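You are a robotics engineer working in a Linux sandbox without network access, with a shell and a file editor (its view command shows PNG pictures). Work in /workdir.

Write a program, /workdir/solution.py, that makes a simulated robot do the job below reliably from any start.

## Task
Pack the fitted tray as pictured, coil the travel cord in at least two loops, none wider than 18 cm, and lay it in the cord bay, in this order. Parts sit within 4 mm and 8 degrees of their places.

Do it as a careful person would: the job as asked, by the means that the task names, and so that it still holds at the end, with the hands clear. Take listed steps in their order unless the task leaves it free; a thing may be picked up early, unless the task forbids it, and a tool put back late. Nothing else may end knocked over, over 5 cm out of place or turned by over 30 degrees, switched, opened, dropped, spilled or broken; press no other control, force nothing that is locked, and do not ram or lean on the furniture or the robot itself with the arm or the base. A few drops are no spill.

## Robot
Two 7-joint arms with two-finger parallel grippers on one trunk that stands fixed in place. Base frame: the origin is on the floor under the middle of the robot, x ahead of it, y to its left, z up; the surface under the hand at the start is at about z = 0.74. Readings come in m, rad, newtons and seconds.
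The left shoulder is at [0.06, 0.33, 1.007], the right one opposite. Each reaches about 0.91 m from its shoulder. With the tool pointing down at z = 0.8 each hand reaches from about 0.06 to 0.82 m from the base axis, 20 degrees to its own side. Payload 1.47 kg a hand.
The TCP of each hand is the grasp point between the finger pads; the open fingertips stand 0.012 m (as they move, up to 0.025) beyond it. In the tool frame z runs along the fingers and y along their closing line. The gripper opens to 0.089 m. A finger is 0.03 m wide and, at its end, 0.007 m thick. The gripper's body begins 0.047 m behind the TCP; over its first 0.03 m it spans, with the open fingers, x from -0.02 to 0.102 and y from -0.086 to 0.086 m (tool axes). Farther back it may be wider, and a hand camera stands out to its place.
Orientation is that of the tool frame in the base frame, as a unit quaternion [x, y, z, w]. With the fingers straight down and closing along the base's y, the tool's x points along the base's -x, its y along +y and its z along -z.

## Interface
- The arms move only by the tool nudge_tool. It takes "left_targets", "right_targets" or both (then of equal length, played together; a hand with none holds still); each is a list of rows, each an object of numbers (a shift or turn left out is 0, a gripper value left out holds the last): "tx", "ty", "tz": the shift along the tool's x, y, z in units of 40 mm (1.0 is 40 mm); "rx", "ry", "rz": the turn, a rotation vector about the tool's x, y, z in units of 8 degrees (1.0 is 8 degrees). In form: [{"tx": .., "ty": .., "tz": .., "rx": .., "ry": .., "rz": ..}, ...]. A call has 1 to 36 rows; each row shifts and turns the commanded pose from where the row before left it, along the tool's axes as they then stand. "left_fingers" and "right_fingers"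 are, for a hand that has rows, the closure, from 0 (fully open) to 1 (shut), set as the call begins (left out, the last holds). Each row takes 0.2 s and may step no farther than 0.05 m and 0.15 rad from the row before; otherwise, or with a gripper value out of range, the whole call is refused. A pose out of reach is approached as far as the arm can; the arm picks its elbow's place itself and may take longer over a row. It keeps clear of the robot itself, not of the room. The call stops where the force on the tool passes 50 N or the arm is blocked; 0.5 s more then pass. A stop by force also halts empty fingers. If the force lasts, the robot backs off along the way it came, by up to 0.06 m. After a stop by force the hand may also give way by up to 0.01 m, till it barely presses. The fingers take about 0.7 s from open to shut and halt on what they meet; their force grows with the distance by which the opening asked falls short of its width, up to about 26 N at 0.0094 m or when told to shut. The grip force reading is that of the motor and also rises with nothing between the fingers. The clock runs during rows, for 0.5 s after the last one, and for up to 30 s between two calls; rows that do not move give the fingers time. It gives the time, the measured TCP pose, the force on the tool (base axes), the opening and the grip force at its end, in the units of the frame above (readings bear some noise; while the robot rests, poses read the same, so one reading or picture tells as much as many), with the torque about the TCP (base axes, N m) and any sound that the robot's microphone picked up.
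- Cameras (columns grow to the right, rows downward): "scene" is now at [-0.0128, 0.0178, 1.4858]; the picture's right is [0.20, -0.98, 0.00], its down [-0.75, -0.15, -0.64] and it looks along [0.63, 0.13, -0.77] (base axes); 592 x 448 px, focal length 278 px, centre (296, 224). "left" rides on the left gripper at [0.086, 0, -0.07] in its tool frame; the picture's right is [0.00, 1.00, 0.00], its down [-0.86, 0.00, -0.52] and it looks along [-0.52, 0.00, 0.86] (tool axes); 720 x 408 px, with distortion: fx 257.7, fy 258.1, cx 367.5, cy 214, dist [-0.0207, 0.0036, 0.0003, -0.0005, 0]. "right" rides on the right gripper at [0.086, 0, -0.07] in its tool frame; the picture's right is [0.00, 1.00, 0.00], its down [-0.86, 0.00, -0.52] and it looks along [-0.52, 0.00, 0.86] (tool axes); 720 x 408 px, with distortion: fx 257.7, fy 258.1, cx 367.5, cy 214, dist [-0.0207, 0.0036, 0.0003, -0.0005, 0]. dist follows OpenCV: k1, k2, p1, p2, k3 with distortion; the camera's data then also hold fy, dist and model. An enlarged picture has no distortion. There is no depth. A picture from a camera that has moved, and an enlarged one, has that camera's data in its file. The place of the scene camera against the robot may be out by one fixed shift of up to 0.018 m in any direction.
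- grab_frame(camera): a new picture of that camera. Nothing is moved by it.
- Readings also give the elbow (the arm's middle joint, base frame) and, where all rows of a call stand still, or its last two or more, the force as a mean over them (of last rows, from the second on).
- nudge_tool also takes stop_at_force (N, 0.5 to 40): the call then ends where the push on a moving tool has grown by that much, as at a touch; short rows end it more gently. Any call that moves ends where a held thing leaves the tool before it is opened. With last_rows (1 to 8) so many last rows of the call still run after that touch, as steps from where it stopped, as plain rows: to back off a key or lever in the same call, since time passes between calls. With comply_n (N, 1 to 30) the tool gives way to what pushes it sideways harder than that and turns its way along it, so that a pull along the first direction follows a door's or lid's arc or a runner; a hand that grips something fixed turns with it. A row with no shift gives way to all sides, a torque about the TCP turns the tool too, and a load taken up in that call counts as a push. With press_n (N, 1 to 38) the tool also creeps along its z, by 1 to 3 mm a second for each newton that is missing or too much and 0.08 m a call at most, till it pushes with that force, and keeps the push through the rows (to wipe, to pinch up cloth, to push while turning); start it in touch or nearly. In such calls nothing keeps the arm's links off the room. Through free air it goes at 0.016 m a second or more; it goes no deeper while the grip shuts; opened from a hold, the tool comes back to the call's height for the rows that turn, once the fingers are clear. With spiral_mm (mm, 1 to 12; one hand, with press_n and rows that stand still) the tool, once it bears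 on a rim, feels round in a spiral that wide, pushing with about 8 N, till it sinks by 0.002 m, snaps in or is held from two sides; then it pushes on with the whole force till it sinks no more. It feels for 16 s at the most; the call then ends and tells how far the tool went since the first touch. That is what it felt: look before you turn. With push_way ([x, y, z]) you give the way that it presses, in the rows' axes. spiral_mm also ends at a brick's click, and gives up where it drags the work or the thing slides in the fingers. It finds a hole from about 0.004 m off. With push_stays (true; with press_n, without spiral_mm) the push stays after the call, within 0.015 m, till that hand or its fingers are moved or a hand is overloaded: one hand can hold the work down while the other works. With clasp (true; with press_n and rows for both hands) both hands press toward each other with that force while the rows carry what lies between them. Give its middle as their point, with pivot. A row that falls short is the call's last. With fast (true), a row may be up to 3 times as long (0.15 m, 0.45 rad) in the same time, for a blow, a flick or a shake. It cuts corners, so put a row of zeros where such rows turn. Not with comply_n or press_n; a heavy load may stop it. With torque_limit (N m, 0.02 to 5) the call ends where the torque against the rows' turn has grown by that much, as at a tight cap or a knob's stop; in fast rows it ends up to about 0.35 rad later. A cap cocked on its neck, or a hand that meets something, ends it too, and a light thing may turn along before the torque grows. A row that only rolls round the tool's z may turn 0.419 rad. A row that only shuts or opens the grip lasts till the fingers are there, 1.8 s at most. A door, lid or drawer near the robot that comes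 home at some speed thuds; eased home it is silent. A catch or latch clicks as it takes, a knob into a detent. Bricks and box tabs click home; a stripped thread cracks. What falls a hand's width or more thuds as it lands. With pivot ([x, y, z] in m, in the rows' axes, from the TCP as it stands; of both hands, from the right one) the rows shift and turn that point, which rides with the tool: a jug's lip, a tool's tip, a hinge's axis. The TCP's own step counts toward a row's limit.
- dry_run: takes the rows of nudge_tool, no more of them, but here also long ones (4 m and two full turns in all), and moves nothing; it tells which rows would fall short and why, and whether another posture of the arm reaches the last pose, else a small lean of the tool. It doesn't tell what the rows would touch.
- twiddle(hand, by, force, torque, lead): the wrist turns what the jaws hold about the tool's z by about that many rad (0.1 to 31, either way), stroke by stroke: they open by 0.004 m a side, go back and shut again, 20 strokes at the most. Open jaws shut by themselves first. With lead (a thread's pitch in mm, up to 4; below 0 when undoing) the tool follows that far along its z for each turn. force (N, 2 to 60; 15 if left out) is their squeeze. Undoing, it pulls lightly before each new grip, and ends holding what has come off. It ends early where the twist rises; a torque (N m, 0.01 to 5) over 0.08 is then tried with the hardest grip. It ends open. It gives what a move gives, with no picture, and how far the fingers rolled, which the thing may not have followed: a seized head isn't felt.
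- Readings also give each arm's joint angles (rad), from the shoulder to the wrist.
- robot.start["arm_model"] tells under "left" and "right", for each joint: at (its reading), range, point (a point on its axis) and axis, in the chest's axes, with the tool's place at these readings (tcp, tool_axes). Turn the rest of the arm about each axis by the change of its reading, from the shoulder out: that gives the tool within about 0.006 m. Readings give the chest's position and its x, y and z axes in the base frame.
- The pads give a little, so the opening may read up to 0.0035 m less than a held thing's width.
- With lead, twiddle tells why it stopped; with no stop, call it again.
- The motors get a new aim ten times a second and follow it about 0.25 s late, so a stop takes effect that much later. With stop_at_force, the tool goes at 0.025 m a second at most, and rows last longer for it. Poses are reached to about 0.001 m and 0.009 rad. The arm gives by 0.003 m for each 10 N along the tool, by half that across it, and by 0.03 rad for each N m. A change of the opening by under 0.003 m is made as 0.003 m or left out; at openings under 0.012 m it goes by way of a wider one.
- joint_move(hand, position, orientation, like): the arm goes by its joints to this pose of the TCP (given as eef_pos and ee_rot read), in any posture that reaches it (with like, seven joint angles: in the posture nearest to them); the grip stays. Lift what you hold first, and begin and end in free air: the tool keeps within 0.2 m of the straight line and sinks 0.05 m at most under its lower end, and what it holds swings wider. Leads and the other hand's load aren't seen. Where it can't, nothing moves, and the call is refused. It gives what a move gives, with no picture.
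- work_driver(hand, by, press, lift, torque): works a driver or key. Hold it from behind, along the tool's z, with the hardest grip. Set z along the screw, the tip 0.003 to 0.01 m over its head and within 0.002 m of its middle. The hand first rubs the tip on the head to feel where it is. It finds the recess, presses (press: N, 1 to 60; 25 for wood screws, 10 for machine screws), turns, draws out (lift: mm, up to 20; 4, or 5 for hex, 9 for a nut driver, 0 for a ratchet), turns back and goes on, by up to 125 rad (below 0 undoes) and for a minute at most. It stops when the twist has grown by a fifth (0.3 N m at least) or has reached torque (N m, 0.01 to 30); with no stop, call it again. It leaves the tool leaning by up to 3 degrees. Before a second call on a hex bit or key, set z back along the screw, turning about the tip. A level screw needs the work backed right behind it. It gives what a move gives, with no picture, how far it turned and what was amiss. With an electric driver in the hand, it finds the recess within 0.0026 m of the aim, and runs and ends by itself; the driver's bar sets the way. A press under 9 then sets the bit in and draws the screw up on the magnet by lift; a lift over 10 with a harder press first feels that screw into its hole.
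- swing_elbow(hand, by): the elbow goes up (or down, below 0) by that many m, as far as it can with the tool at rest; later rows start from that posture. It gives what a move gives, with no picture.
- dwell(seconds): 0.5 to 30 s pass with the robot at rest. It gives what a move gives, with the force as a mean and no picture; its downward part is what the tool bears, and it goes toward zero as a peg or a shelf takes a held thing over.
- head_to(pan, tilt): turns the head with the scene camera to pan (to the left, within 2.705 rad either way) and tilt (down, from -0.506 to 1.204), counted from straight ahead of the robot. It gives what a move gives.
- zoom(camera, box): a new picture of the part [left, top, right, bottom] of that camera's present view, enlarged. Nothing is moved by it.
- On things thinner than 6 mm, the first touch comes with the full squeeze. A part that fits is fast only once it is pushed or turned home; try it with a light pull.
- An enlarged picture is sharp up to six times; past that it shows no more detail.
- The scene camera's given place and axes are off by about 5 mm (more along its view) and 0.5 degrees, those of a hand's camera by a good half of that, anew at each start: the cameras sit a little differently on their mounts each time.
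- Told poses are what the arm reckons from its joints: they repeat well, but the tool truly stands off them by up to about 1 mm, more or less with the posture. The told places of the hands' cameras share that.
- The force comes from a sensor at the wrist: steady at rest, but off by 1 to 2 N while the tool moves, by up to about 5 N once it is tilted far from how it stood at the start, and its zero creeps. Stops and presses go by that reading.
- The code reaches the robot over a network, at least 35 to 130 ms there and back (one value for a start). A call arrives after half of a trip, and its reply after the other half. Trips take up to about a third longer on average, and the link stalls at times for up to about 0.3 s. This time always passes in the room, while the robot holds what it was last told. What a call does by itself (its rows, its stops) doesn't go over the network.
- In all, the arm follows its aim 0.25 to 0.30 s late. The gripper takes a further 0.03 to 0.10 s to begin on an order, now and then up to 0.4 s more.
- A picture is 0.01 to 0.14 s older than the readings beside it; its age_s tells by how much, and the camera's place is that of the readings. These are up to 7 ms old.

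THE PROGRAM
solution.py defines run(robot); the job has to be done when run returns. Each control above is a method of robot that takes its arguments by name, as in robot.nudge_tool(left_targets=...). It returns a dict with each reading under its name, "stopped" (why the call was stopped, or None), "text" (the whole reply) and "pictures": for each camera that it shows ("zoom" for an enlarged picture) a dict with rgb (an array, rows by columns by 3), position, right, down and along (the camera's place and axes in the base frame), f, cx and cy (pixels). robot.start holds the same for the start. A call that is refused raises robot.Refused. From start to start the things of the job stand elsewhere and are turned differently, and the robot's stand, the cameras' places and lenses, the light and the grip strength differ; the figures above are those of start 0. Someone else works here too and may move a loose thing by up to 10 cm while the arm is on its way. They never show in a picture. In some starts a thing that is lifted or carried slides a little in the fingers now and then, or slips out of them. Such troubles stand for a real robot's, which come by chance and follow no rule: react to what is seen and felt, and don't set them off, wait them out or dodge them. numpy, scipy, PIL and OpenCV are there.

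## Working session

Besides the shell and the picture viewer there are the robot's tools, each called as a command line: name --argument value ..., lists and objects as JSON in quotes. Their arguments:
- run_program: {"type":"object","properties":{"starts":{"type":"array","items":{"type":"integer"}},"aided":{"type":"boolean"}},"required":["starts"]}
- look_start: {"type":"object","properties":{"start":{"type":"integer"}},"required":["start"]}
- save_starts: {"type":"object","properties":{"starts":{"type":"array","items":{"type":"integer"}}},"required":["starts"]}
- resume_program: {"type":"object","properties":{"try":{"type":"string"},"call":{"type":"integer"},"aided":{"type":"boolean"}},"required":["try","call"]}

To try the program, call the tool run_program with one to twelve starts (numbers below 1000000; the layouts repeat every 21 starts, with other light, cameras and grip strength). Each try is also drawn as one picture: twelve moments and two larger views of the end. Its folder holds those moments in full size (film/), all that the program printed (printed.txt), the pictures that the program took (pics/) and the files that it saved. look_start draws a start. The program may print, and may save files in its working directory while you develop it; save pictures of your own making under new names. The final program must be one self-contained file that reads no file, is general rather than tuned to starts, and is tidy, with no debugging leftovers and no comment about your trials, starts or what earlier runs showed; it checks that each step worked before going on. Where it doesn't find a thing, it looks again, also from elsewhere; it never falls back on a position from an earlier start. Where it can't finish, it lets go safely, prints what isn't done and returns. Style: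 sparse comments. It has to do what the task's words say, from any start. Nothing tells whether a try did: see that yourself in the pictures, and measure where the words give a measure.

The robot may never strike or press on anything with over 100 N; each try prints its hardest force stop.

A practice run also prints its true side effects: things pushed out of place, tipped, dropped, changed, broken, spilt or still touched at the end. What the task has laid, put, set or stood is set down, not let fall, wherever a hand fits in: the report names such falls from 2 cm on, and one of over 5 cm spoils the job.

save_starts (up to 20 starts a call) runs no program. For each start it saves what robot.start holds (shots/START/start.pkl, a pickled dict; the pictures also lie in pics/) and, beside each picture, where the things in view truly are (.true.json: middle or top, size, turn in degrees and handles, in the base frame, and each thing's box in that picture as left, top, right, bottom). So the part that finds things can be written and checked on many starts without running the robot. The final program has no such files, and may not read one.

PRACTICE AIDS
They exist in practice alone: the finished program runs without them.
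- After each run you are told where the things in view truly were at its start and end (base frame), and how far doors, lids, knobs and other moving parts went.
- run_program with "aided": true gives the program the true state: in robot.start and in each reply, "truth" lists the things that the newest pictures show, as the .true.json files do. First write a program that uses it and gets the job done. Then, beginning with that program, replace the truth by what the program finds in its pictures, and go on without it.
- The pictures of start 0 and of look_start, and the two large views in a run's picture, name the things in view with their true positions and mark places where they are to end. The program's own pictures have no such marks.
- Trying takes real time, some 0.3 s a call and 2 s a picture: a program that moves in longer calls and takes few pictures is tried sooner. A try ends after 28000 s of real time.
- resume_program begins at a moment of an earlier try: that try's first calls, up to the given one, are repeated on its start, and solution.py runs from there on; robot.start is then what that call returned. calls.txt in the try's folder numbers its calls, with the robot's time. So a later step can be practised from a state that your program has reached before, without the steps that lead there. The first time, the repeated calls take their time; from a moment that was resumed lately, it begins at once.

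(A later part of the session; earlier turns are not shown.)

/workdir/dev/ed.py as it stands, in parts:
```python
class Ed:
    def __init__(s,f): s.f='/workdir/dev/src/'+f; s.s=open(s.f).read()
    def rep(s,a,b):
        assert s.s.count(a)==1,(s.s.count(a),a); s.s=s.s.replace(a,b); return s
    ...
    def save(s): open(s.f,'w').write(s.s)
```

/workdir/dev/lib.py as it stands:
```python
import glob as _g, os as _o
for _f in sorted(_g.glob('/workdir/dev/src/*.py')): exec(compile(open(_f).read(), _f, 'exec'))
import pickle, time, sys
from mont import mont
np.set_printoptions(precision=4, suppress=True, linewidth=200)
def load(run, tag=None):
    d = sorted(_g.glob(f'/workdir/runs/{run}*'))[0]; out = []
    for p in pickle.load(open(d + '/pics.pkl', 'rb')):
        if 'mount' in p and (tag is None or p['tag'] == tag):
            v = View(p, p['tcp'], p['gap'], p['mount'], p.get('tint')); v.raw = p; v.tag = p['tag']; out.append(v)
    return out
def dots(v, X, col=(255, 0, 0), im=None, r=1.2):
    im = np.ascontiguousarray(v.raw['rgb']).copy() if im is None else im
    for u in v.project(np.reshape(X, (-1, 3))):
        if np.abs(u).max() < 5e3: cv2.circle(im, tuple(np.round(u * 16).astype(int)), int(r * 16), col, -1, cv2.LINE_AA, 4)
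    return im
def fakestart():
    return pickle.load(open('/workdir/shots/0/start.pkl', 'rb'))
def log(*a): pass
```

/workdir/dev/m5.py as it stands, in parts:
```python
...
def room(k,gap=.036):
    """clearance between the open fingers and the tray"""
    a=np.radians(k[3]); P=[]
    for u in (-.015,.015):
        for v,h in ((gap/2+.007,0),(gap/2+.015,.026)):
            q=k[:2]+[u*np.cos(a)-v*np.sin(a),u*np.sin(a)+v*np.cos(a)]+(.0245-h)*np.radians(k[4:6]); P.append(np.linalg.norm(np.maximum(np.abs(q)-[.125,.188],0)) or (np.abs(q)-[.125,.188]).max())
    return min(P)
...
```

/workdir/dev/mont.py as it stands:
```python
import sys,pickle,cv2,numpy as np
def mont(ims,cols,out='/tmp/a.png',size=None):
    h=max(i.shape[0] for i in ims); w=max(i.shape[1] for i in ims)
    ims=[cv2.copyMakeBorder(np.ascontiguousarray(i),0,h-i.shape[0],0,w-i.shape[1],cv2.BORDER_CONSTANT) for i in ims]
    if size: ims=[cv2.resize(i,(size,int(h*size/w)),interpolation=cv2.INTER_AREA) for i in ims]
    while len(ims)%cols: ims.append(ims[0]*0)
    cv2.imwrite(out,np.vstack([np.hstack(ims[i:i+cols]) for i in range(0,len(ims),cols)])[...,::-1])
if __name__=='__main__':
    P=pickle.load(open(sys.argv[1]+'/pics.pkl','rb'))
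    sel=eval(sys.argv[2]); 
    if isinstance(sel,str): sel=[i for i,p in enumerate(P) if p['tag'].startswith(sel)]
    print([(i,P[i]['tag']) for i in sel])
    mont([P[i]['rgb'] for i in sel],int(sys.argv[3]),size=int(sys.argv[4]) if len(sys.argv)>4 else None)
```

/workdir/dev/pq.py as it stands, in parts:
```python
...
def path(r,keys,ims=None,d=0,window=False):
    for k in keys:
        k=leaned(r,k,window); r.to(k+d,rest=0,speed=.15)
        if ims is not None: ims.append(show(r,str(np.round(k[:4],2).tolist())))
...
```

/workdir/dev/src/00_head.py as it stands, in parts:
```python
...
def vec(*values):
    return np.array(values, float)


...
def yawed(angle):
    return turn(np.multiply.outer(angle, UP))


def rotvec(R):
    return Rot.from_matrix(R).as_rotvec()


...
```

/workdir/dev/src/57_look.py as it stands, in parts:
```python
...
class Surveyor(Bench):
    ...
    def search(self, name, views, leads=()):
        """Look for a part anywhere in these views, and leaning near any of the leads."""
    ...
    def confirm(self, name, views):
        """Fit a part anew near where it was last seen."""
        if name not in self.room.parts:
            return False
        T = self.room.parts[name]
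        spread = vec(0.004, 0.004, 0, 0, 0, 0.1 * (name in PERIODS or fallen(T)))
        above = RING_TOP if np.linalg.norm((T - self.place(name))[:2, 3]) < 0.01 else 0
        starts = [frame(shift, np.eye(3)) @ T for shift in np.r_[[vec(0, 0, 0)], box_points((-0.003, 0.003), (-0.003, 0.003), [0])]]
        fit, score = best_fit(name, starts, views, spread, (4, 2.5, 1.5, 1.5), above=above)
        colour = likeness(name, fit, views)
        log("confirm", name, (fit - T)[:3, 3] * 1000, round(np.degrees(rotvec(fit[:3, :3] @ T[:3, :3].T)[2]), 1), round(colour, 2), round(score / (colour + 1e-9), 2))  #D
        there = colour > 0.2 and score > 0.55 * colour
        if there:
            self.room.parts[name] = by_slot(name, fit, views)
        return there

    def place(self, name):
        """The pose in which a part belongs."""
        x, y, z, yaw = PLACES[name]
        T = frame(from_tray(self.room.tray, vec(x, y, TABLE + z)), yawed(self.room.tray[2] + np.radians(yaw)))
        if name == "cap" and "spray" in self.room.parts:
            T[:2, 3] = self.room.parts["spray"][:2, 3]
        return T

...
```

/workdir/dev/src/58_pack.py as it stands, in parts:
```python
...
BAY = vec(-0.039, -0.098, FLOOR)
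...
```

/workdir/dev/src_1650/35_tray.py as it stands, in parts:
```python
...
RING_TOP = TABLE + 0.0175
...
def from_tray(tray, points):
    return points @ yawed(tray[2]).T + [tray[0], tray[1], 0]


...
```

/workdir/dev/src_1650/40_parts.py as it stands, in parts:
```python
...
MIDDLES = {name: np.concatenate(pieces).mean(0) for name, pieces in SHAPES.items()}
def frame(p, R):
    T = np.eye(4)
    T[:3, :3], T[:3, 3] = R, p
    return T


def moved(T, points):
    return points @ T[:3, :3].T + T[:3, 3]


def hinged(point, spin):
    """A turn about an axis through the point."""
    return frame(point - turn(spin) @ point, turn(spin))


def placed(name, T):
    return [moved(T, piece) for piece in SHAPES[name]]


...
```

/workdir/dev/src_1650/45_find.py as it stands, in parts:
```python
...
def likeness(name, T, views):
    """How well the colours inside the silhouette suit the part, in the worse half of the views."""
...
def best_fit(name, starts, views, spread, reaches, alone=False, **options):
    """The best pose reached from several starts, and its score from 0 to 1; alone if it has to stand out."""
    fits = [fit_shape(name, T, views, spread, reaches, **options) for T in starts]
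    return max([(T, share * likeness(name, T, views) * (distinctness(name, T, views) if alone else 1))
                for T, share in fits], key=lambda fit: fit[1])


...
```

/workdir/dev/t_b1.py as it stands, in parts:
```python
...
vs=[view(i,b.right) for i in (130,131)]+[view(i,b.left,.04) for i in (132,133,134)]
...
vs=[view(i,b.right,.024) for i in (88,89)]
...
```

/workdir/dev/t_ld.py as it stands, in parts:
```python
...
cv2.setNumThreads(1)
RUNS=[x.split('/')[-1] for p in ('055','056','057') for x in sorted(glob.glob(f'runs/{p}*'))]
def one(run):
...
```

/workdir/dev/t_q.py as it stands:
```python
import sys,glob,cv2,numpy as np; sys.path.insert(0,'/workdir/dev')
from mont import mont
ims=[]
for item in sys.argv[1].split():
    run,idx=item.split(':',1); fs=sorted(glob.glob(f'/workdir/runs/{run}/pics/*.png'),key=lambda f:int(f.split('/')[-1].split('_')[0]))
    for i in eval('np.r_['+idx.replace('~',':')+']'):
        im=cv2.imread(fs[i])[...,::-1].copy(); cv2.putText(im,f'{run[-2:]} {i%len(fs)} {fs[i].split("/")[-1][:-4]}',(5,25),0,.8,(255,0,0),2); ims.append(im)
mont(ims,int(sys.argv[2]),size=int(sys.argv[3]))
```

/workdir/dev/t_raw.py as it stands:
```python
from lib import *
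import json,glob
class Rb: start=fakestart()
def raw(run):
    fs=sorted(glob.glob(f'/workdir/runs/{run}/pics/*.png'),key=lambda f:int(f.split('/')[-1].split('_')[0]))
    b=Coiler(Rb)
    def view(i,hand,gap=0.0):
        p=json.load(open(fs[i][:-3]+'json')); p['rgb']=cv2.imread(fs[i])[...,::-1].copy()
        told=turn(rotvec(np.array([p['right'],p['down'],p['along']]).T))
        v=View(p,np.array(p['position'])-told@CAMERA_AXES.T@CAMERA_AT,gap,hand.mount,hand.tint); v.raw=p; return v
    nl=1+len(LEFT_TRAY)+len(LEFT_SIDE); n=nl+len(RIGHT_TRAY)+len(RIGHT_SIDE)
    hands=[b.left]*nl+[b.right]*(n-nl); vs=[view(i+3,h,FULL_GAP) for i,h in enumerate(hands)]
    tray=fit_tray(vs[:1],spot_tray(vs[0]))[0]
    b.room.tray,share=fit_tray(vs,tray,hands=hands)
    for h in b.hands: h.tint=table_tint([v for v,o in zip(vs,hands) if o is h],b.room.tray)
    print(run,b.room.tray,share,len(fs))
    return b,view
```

```bash
cd /workdir && sed -i "s/for x in sorted(glob.glob(f'runs\/{p}\*'))\]/for x in sorted(glob.glob(f'runs\/{p}*')) if os.path.exists(x+'\/room.pkl') and os.path.exists(x+'\/pics.pkl')]/" dev/t_ld2.py && time python3 dev/t_ld2.py 2>&1 | tail -5; 
cat > dev/t_act.py <<'EOF'
from lib import *
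import glob,re
for d in sorted(glob.glob('runs/05[5-8]*')+glob.glob('runs/06[0-5]*')):
    try: L=[l for l in open(d+'/log.txt') if l.startswith(('coiled','draw','tuck'))]
    except Exception: continue
    s=''
    for l in L[:7]:
        if l.startswith('coiled'):
            m=re.search(r'turns (\S+) \[(.*?)\] z (\S+).*out (\S+) (\d+)',l)
            if m: s+=f" [{'/'.join(str(round(float(x)*1000)) for x in m[2].split())} o{float(m[4])*1000:.0f}]"
        elif l.startswith('draw'): s+=' D'
        else:
            v=[float(x) for x in re.search(r'\[(.*?)\]',l)[1].split()]; s+=' T'+('f' if abs((v[3]%180)-90)<45 else 'r')
    if len(L)>1: print(d[6:8],d[14:],s)
EOF
python3 dev/t_act.py
```

```text
55_25:103 17>17 TRO | 55_26:110 7>7 TRO | 55_27:111 2>2  | 55_28:105 21>21 low | 55_28:113 35>35 TRO | 55_29:125 16>16 TRO | 55_30:100 1>1 TRO | 55_31:98 9>9 TRO | 55_32:128 5>5  | 55_33:108 2>70 TRO | 55_34:98 9>9 TRO | 55_35:118 66>66 TRO | 55_36:103 4>66  | 56_38:108 45>45 str | 56_39:134 46>46 str | 56_47:110 39>39 str | 56_49:130 43>43 str | 57_37:105 40>40 str | 57_40:120 39>36 str | 57_42:98 37>37 str | 57_43:100 39>39 str | 57_44:108 58>58 low | 57_45:113 19>19 low | 57_45:121 18>18 str | 57_46:110 35>35 str | 57_48:105 38>38 str | 57_49:100 39>39 str | 57_50:103 47>47 str | 57_51:100 40>40 str | 57_52:105 43>43 str | 64_37:102 42>42 str | 64_43:102 39>39 str | 64_44:104 53>53 low | 64_44:112 54>54 low | 64_44:120 51>51 low | 64_45:112 45>45 str | 64_46:107 40>40 str | 64_50:117 25>25 low | 64_50:125 45>47 str | 64_52:107 42>42 str | 64_54:112 45>45 str | 64_61:132 56>60 str | 64_63:102 24>24 low | 64_63:110 26>26 low | 64_63:118 38>38 str | 64_67:117 36>36 str | 64_69:115 40>40 str | 65_100:102 42>43 str | 65_101:122 54>54 str | 65_102:112 58>56 str | 65_103:127 56>51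 str | 65_104:122 25>25 low | 65_104:130 12>12 low | 65_104:138 14>14 low | 65_105:102 34>34 str | 65_106:107 35>35 str | 65_107:102 37>37 str | 65_108:112 44>44 str | 65_109:127 54>54 str | 65_110:120 39>39 str | 65_111:114 55>55 str
55 26  [155/166 o8] Tf [163/202 o25]
55 31  [145/197 o29] Tf [214 o33]
55 33  [158/154 o7] Tf [212 o28]
55 35  [162/161 o14] Tf [226 o28]
55 36  [162/177 o19] Tr [162/150 o6] Tf [158/166 o8] Tf [159/161 o3]
56 38  [155/167 o7] Tf [162/163 o0]
56 39  [165/164 o10] Tf [160/166 o1]
56 49  [165/161 o24] Tf [150/163 o2] Tf [168/164 o10] Tr [177/164 o13]
57 42  [162/147 o11] Tf [148/162 o18] Tf [153/160 o1]
57 43  [164/159 o11] Tf [162/159 o3] Tf [158/170 o4] Tf [157/166 o2]
57 46  [155/142 o5] Tf [145/156 o1]
57 48  [157/142 o8] Tf [148/148 o1]
57 50  [161/155 o8] Tf [167/160 o2]
58 45  [164/174 o27] Tf [83/135 o49] [145 o30]
58 54  [53/55/56/54/64 o34] [259 o41]
58 55  [207 o31] [206 o31]
58 56  [149/150 o2] Tf [142/152 o0]
58 58  [154/146 o5] Tf [156/139 o0]
58 59  [158/142 o6] Tf [140/160 o0]
63 37  [162/148 o24] D [151/171 o17] Tf [155/164 o1] D [153/167 o1]
63 43  [146/162 o15] Tr [163/162 o1] D [171/162 o2]
63 44  [148/146 o9] Tr [138/163 o1] D [151/147 o1]
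63 45  [176/150 o20] D [185/149 o27] Tf [157/153 o0] D [162/161 o3]
63 46  [162/141 o0] D [156/145 o0]
63 50  [136/158 o14] Tr [160/138 o3] D [155/147 o0]
63 52  [158/138 o10] Tf [159/143 o0] D [152/153 o1]
63 54  [160/159 o20] D [162/168 o1] D [159/170 o0]
63 61  [136/158 o17] D [158/152 o0] D [160/150 o0]
63 63  [146/156 o0] D [188/148 o28]
63 69  [156/140 o8] Tf [153/142 o0] D [158/156 o0]
64 37  [150/148 o9] Tf [140/155 o0]
64 44  [142/162 o8] Tf [143/165 o7] Tr [162/168 o2]
64 45  [171/149 o25] D [171/152 o25] Tf [173/154 o25] D [182/150 o25]
64 50  [168/158 o13] Tf [157/170 o2]
64 52  [148/151 o6] Tf [156/140 o1]
64 54  [182/169 o40] D [199/168 o24] Tf [181/162 o9] D [195/171 o21]
64 61  [159/166 o5] Tf [165/162 o3] Tf [164/170 o8] [165/168 o9] D
64 67  [147/151 o5] Tf [155/143 o0]
65 101  [166/147 o24] D [171/158 o24] [172/151 o25] Tf [171/142 o0]
65 102  [155/178 o23] D [193/168 o24] Tf [197/160 o22] Tf [197/168 o23]
65 103  [170/166 o14] Tr [171/167 o14] Tr [177/159 o18] Tr [169/165 o3]
65 105  [137/154 o7] Tr [147/152 o0]
65 106  [245 o37] [175 o38] D [236 o43] [230 o38] Tr [232 o41]
65 107  [153/142 o9] Tr [143/151 o0]
65 109  [171/162 o25] D [155/183 o0] D [164 o2] Tf [198 o1]
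65 110  [157/144 o18] D [166/158 o7] Tr [ o48] [ o43] Tr
65 111  [164/158 o28] D [179/154 o25] Tf [177/160 o24] Tf [177/162 o16]
real	0m55.814s
user	1m34.028s
sys	0m12.785s
```

```bash
cd /workdir && python3 dev/t_q.py "066_start79:139~220:2" 7 274
```

```text
(no output)
```

View /tmp/a.png

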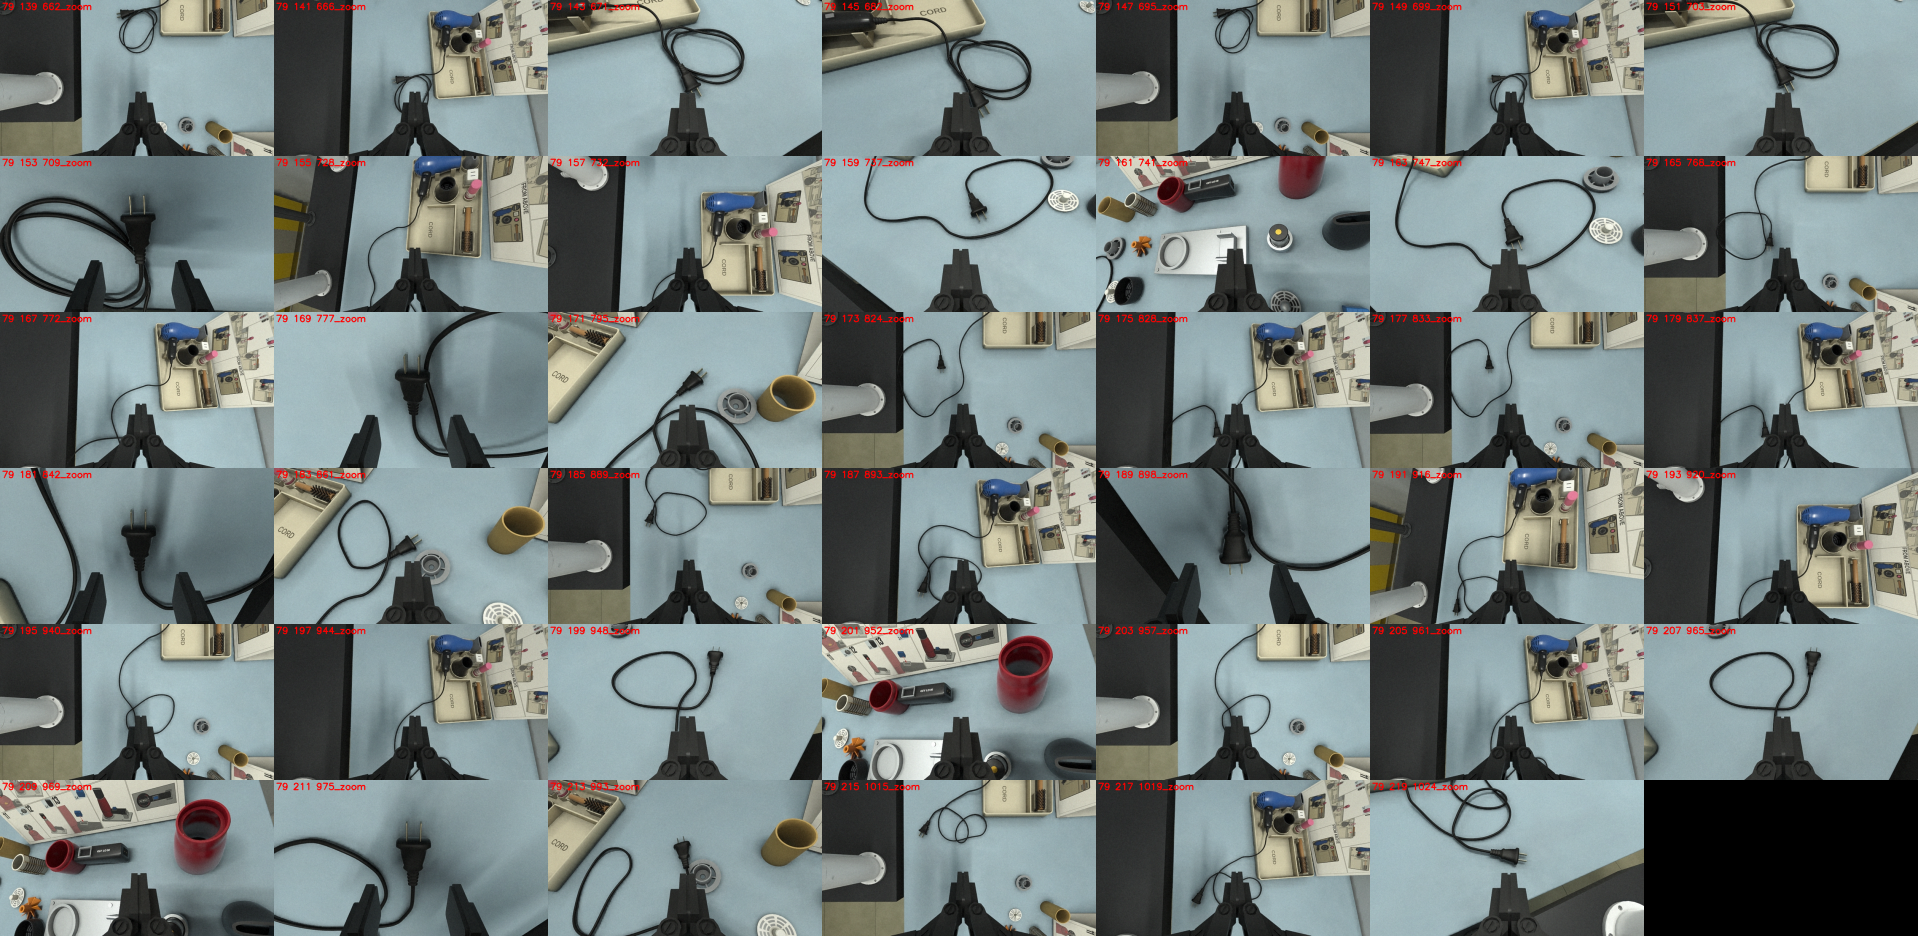

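```bash
cd /workdir && cat > dev/t_b2.py <<'EOF'
from t_raw import *
b,view=raw('066_start74'); ims=[]
def probe(vs,T,label):
    res=[]
    above = RING_TOP if np.linalg.norm((T - b.place('brush'))[:2, 3]) < 0.01 else 0
    fit, score = best_fit('brush', [T], vs, vec(0.004, 0.004, 0, 0, 0, 0.1), (4, 2.5, 1.5, 1.5), above=above); T0=T; T=fit
    print(label,'flat',np.linalg.solve(T0,fit)[:3,3]*1000,round(score,2))
    for s in np.arange(-.008,.04,.008):
      for a in (0,.1,.2,.3):
        S=T@frame(vec(s,0,0),np.eye(3))@hinged(vec(-.075,0,.0155),vec(0,-a,0))@frame(vec(0,0,-.007*(a>0)),np.eye(3))
        fit,score=best_fit('brush',[S],vs,vec(.004,.004,.004,0,.08,.1),(5,3,2,1.5,1.5),about=frame(moved(S,MIDDLES['brush']),T[:3,:3]),above=above)
        res.append((score,s,a,fit))
    res.sort(key=lambda r:-r[0])
    for score,s,a,fit in res[:6]:
        L=np.linalg.solve(T,fit); print('    ',round(s,3),a,(moved(L,MIDDLES['brush'])-MIDDLES['brush'])*1000,np.degrees(rotvec(L[:3,:3])).round(1),round(score,2),round(likeness('brush',fit,vs),2))
    for v in vs[:2]: ims.append(dots(v,np.concatenate(placed('brush',res[0][3])),(0,255,0),dots(v,np.concatenate(placed('brush',T)))))
probe([view(i,b.right,.024) for i in (88,89)],frame(from_tray(b.room.tray,BAY),yawed(-np.pi/2)),'bay')
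probe([view(i,b.right,.024) for i in (93,94)],b.place('brush'),'placed')
mont(ims,2,size=720)
EOF
time python3 dev/t_b2.py; sed -n 171,190p dev/src/45_find.py
```

```text
066_start74 [ 0.6761  0.061  -0.0002] 0.9276795005202914 135
bay flat [-0.0133 -1.9497  0.    ] 0.52
     0.024 0.1 [23.1802 -1.7427  3.9375] [-0.1 -5.1 -2.5] 0.71 0.84
     0.016 0.1 [16.6703  0.873  -2.5913] [-0.2 -7.8 -3.3] 0.7 0.84
     0.016 0 [16.0762  0.5429 -1.5254] [ 0.  -3.6 -1.4] 0.69 0.83
     0.024 0 [21.8122 -0.3494  0.6453] [ 0.  -3.1 -1.4] 0.67 0.84
     0.008 0.1 [ 7.2934 -0.2885  0.4753] [-0.1 -6.8 -2.8] 0.65 0.79
     0.008 0 [ 7.9682 -0.7086  1.868 ] [-0.  -0.9 -0.2] 0.63 0.79
placed flat [-0.3455 -0.3434  0.    ] 0.53
     0.016 0.3 [15.1973  0.3174  4.7312] [  0.  -11.2   0.3] 0.75 0.84
     0.016 0.2 [15.3794  0.3673  4.6293] [  0.  -10.8   0.5] 0.74 0.84
     0.008 0.2 [ 9.4363 -0.3641  5.1581] [  0.1 -10.6   0.6] 0.68 0.82
     0.0 0.2 [ 1.5999 -0.3616  3.4265] [  0.1 -10.2   0.8] 0.65 0.79
     0.016 0 [15.8728  0.239  -2.009 ] [ 0.  -2.8 -0.7] 0.64 0.82
     0.024 0.2 [22.3396  0.4549  5.9039] [  0.  -11.    0.4] 0.63 0.79
    for lean in (0.4, 0.3, 0.15):
        about = frame(moved(T, MIDDLES[name]), np.eye(3))
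        axes = yawed(np.arange(6) * np.pi / 3)[:, :, 0]
        starts = [frame(0.015 * lean * UP, np.eye(3)) @ hinged(about[:3, 3], lean * axis) @ T for axis in axes]
        if lean > 0.3:
            points = np.concatenate(placed(name, T))
            starts += [hinged(points[(points @ (np.cross(axis, UP) - 2 * UP)).argmax()], 0.5 * axis) @ T for axis in axes]
        T, _ = best_fit(name, starts + [T], views, vec(0.01, 0.01, 0.01, 0.3, 0.3, 0.3), (20 * lean, 3, 2, 1.5), True, about=about)
    return T


def by_slot(name, T, views):
    """The standing nozzle's outline tells little of its turn; the dark slot of its mouth does."""
    if name != "nozzle" or fallen(T):
        return T
    twists, shifts = np.radians(np.arange(-20, 20.1, 0.5)), box_points(*[np.arange(-5, 6) / 1000] * 2, [0.054])
    x = np.linspace(-0.019, 0.019, 14)
    lines = [np.c_[x, side * width * np.sqrt(1 - (x / 0.03) ** 2), 0 * x] for width in (0.003, 0.0064) for side in (-1, 1)]
    points = moved(T, (np.concatenate(lines) @ yawed(-twists))[:, None] + shifts[:, None])
    contrast = np.zeros(len(twists))
real	0m3.450s
user	0m3.292s
sys	0m0.150s
```

View /tmp/a.png

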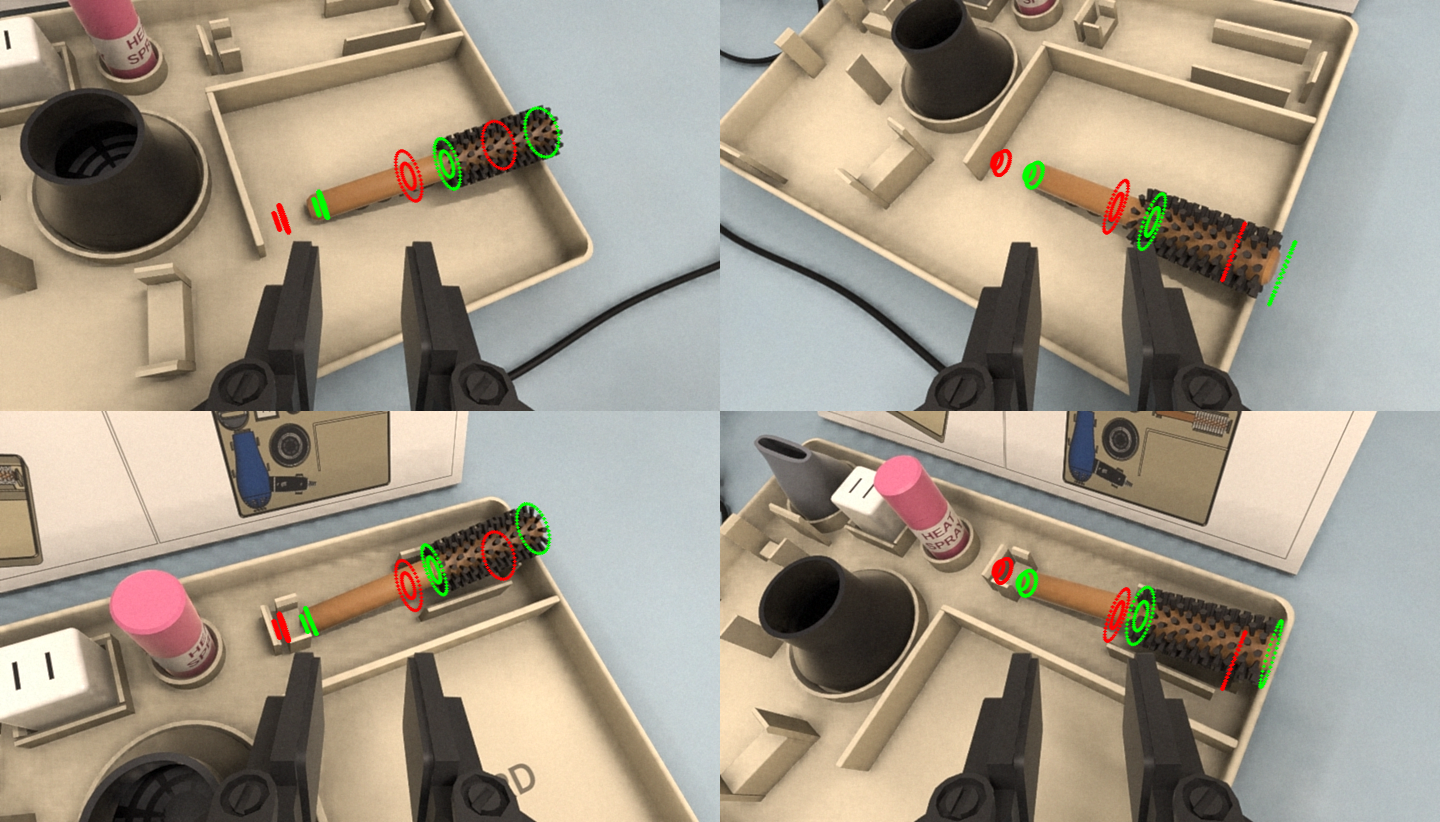

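```bash
cd /workdir && cat > /tmp/e5.py <<'EOF'
import sys; sys.path.insert(0,'/workdir/dev')
from ed import Ed
e=Ed('45_find.py')
e.rep('''def by_slot(name, T, views):''','''def slid(T, views, above):
    """The best pose of the brush if it has slid along itself and may lean on one end, and its score."""
    about = frame(moved(T, MIDDLES["brush"]), T[:3, :3])
    starts = [T @ frame(vec(along, 0, 0), np.eye(3)) @ hinged(MIDDLES["brush"], vec(0, -lean * np.sign(along), 0))
              for along in (-0.016, -0.008, 0.008, 0.016, 0.024) for lean in (0, 0.1, 0.2)]
    return best_fit("brush", starts, views, vec(0.004, 0.004, 0.004, 0, 0.08, 0.1), (5, 3, 2, 1.5, 1.5), about=about, above=above)


def by_slot(name, T, views):''').save()
e=Ed('57_look.py')
e.rep('''        colour = likeness(name, fit, views)
''','''        if name == "brush" and len(views) > 1:
            fit, score = max((fit, score), slid(fit, views, above), key=lambda other: other[1] + 0.1 * (other[0] is fit))
        colour = likeness(name, fit, views)
''').save()
EOF
python3 /tmp/e5.py; grep -n "brush" runs/065_start100/log.txt | cut -c1-170; grep -n 'log("confirm' dev/src/57_look.py | cut -c1-260
```

```text
8:search brush [ 0.7598 -0.2542  0.74  ] [0. 0. 1.] [0.7  0.09] #12
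16:confirm brush [ 0.0545 -0.3319  0.    ] -0.0 0.83 0.85 #16
33:confirm brush [-0.1905 -0.0242  0.    ] -0.0 0.84 0.86 #25
62:confirm brush [0.0755 0.5947 0.    ] 0.1 0.83 0.75 #39
76:confirm brush [ 0.2966 -0.4155  0.    ] -0.1 0.85 0.83 #48
89:confirm brush [-0.579   0.1153  0.    ] 0.0 0.84 0.78 #57
102:confirm brush [ 0.092  -0.1036  0.    ] 0.1 0.85 0.84 #66
103:seated? brush [  48.9 -218.8   -5. ] -0.0 #66
104:plan brush right 1.19 tilt 4 spin 0 [ 0.7107 -0.0355  0.745 ] 215 #66
105:confirm brush [-0.2 -1.   0. ] 0.1 0.86 0.93 #67
106:gripped brush right 0.0161 0.016 [ 0.0577  0.558  -0.2781] 28.0 #67
112:confirm brush [1.3 2.2 0. ] 0.0 0.87 0.94 #71
113:seated? brush [ 0.8  2.4 -0. ] -0.0 #71
174:confirm brush [1.4 2.1 0. ] 0.7 0.88 0.89 #116
175:seated? brush [ 0.5  3.4 -0. ] 0.4 #116
117:        log("confirm", name, (fit - T)[:3, 3] * 1000, round(np.degrees(rotvec(fit[:3, :3] @ T[:3, :3].T)[2]), 1), round(colour, 2), round(score / (colour + 1e-9), 2))  #D
```

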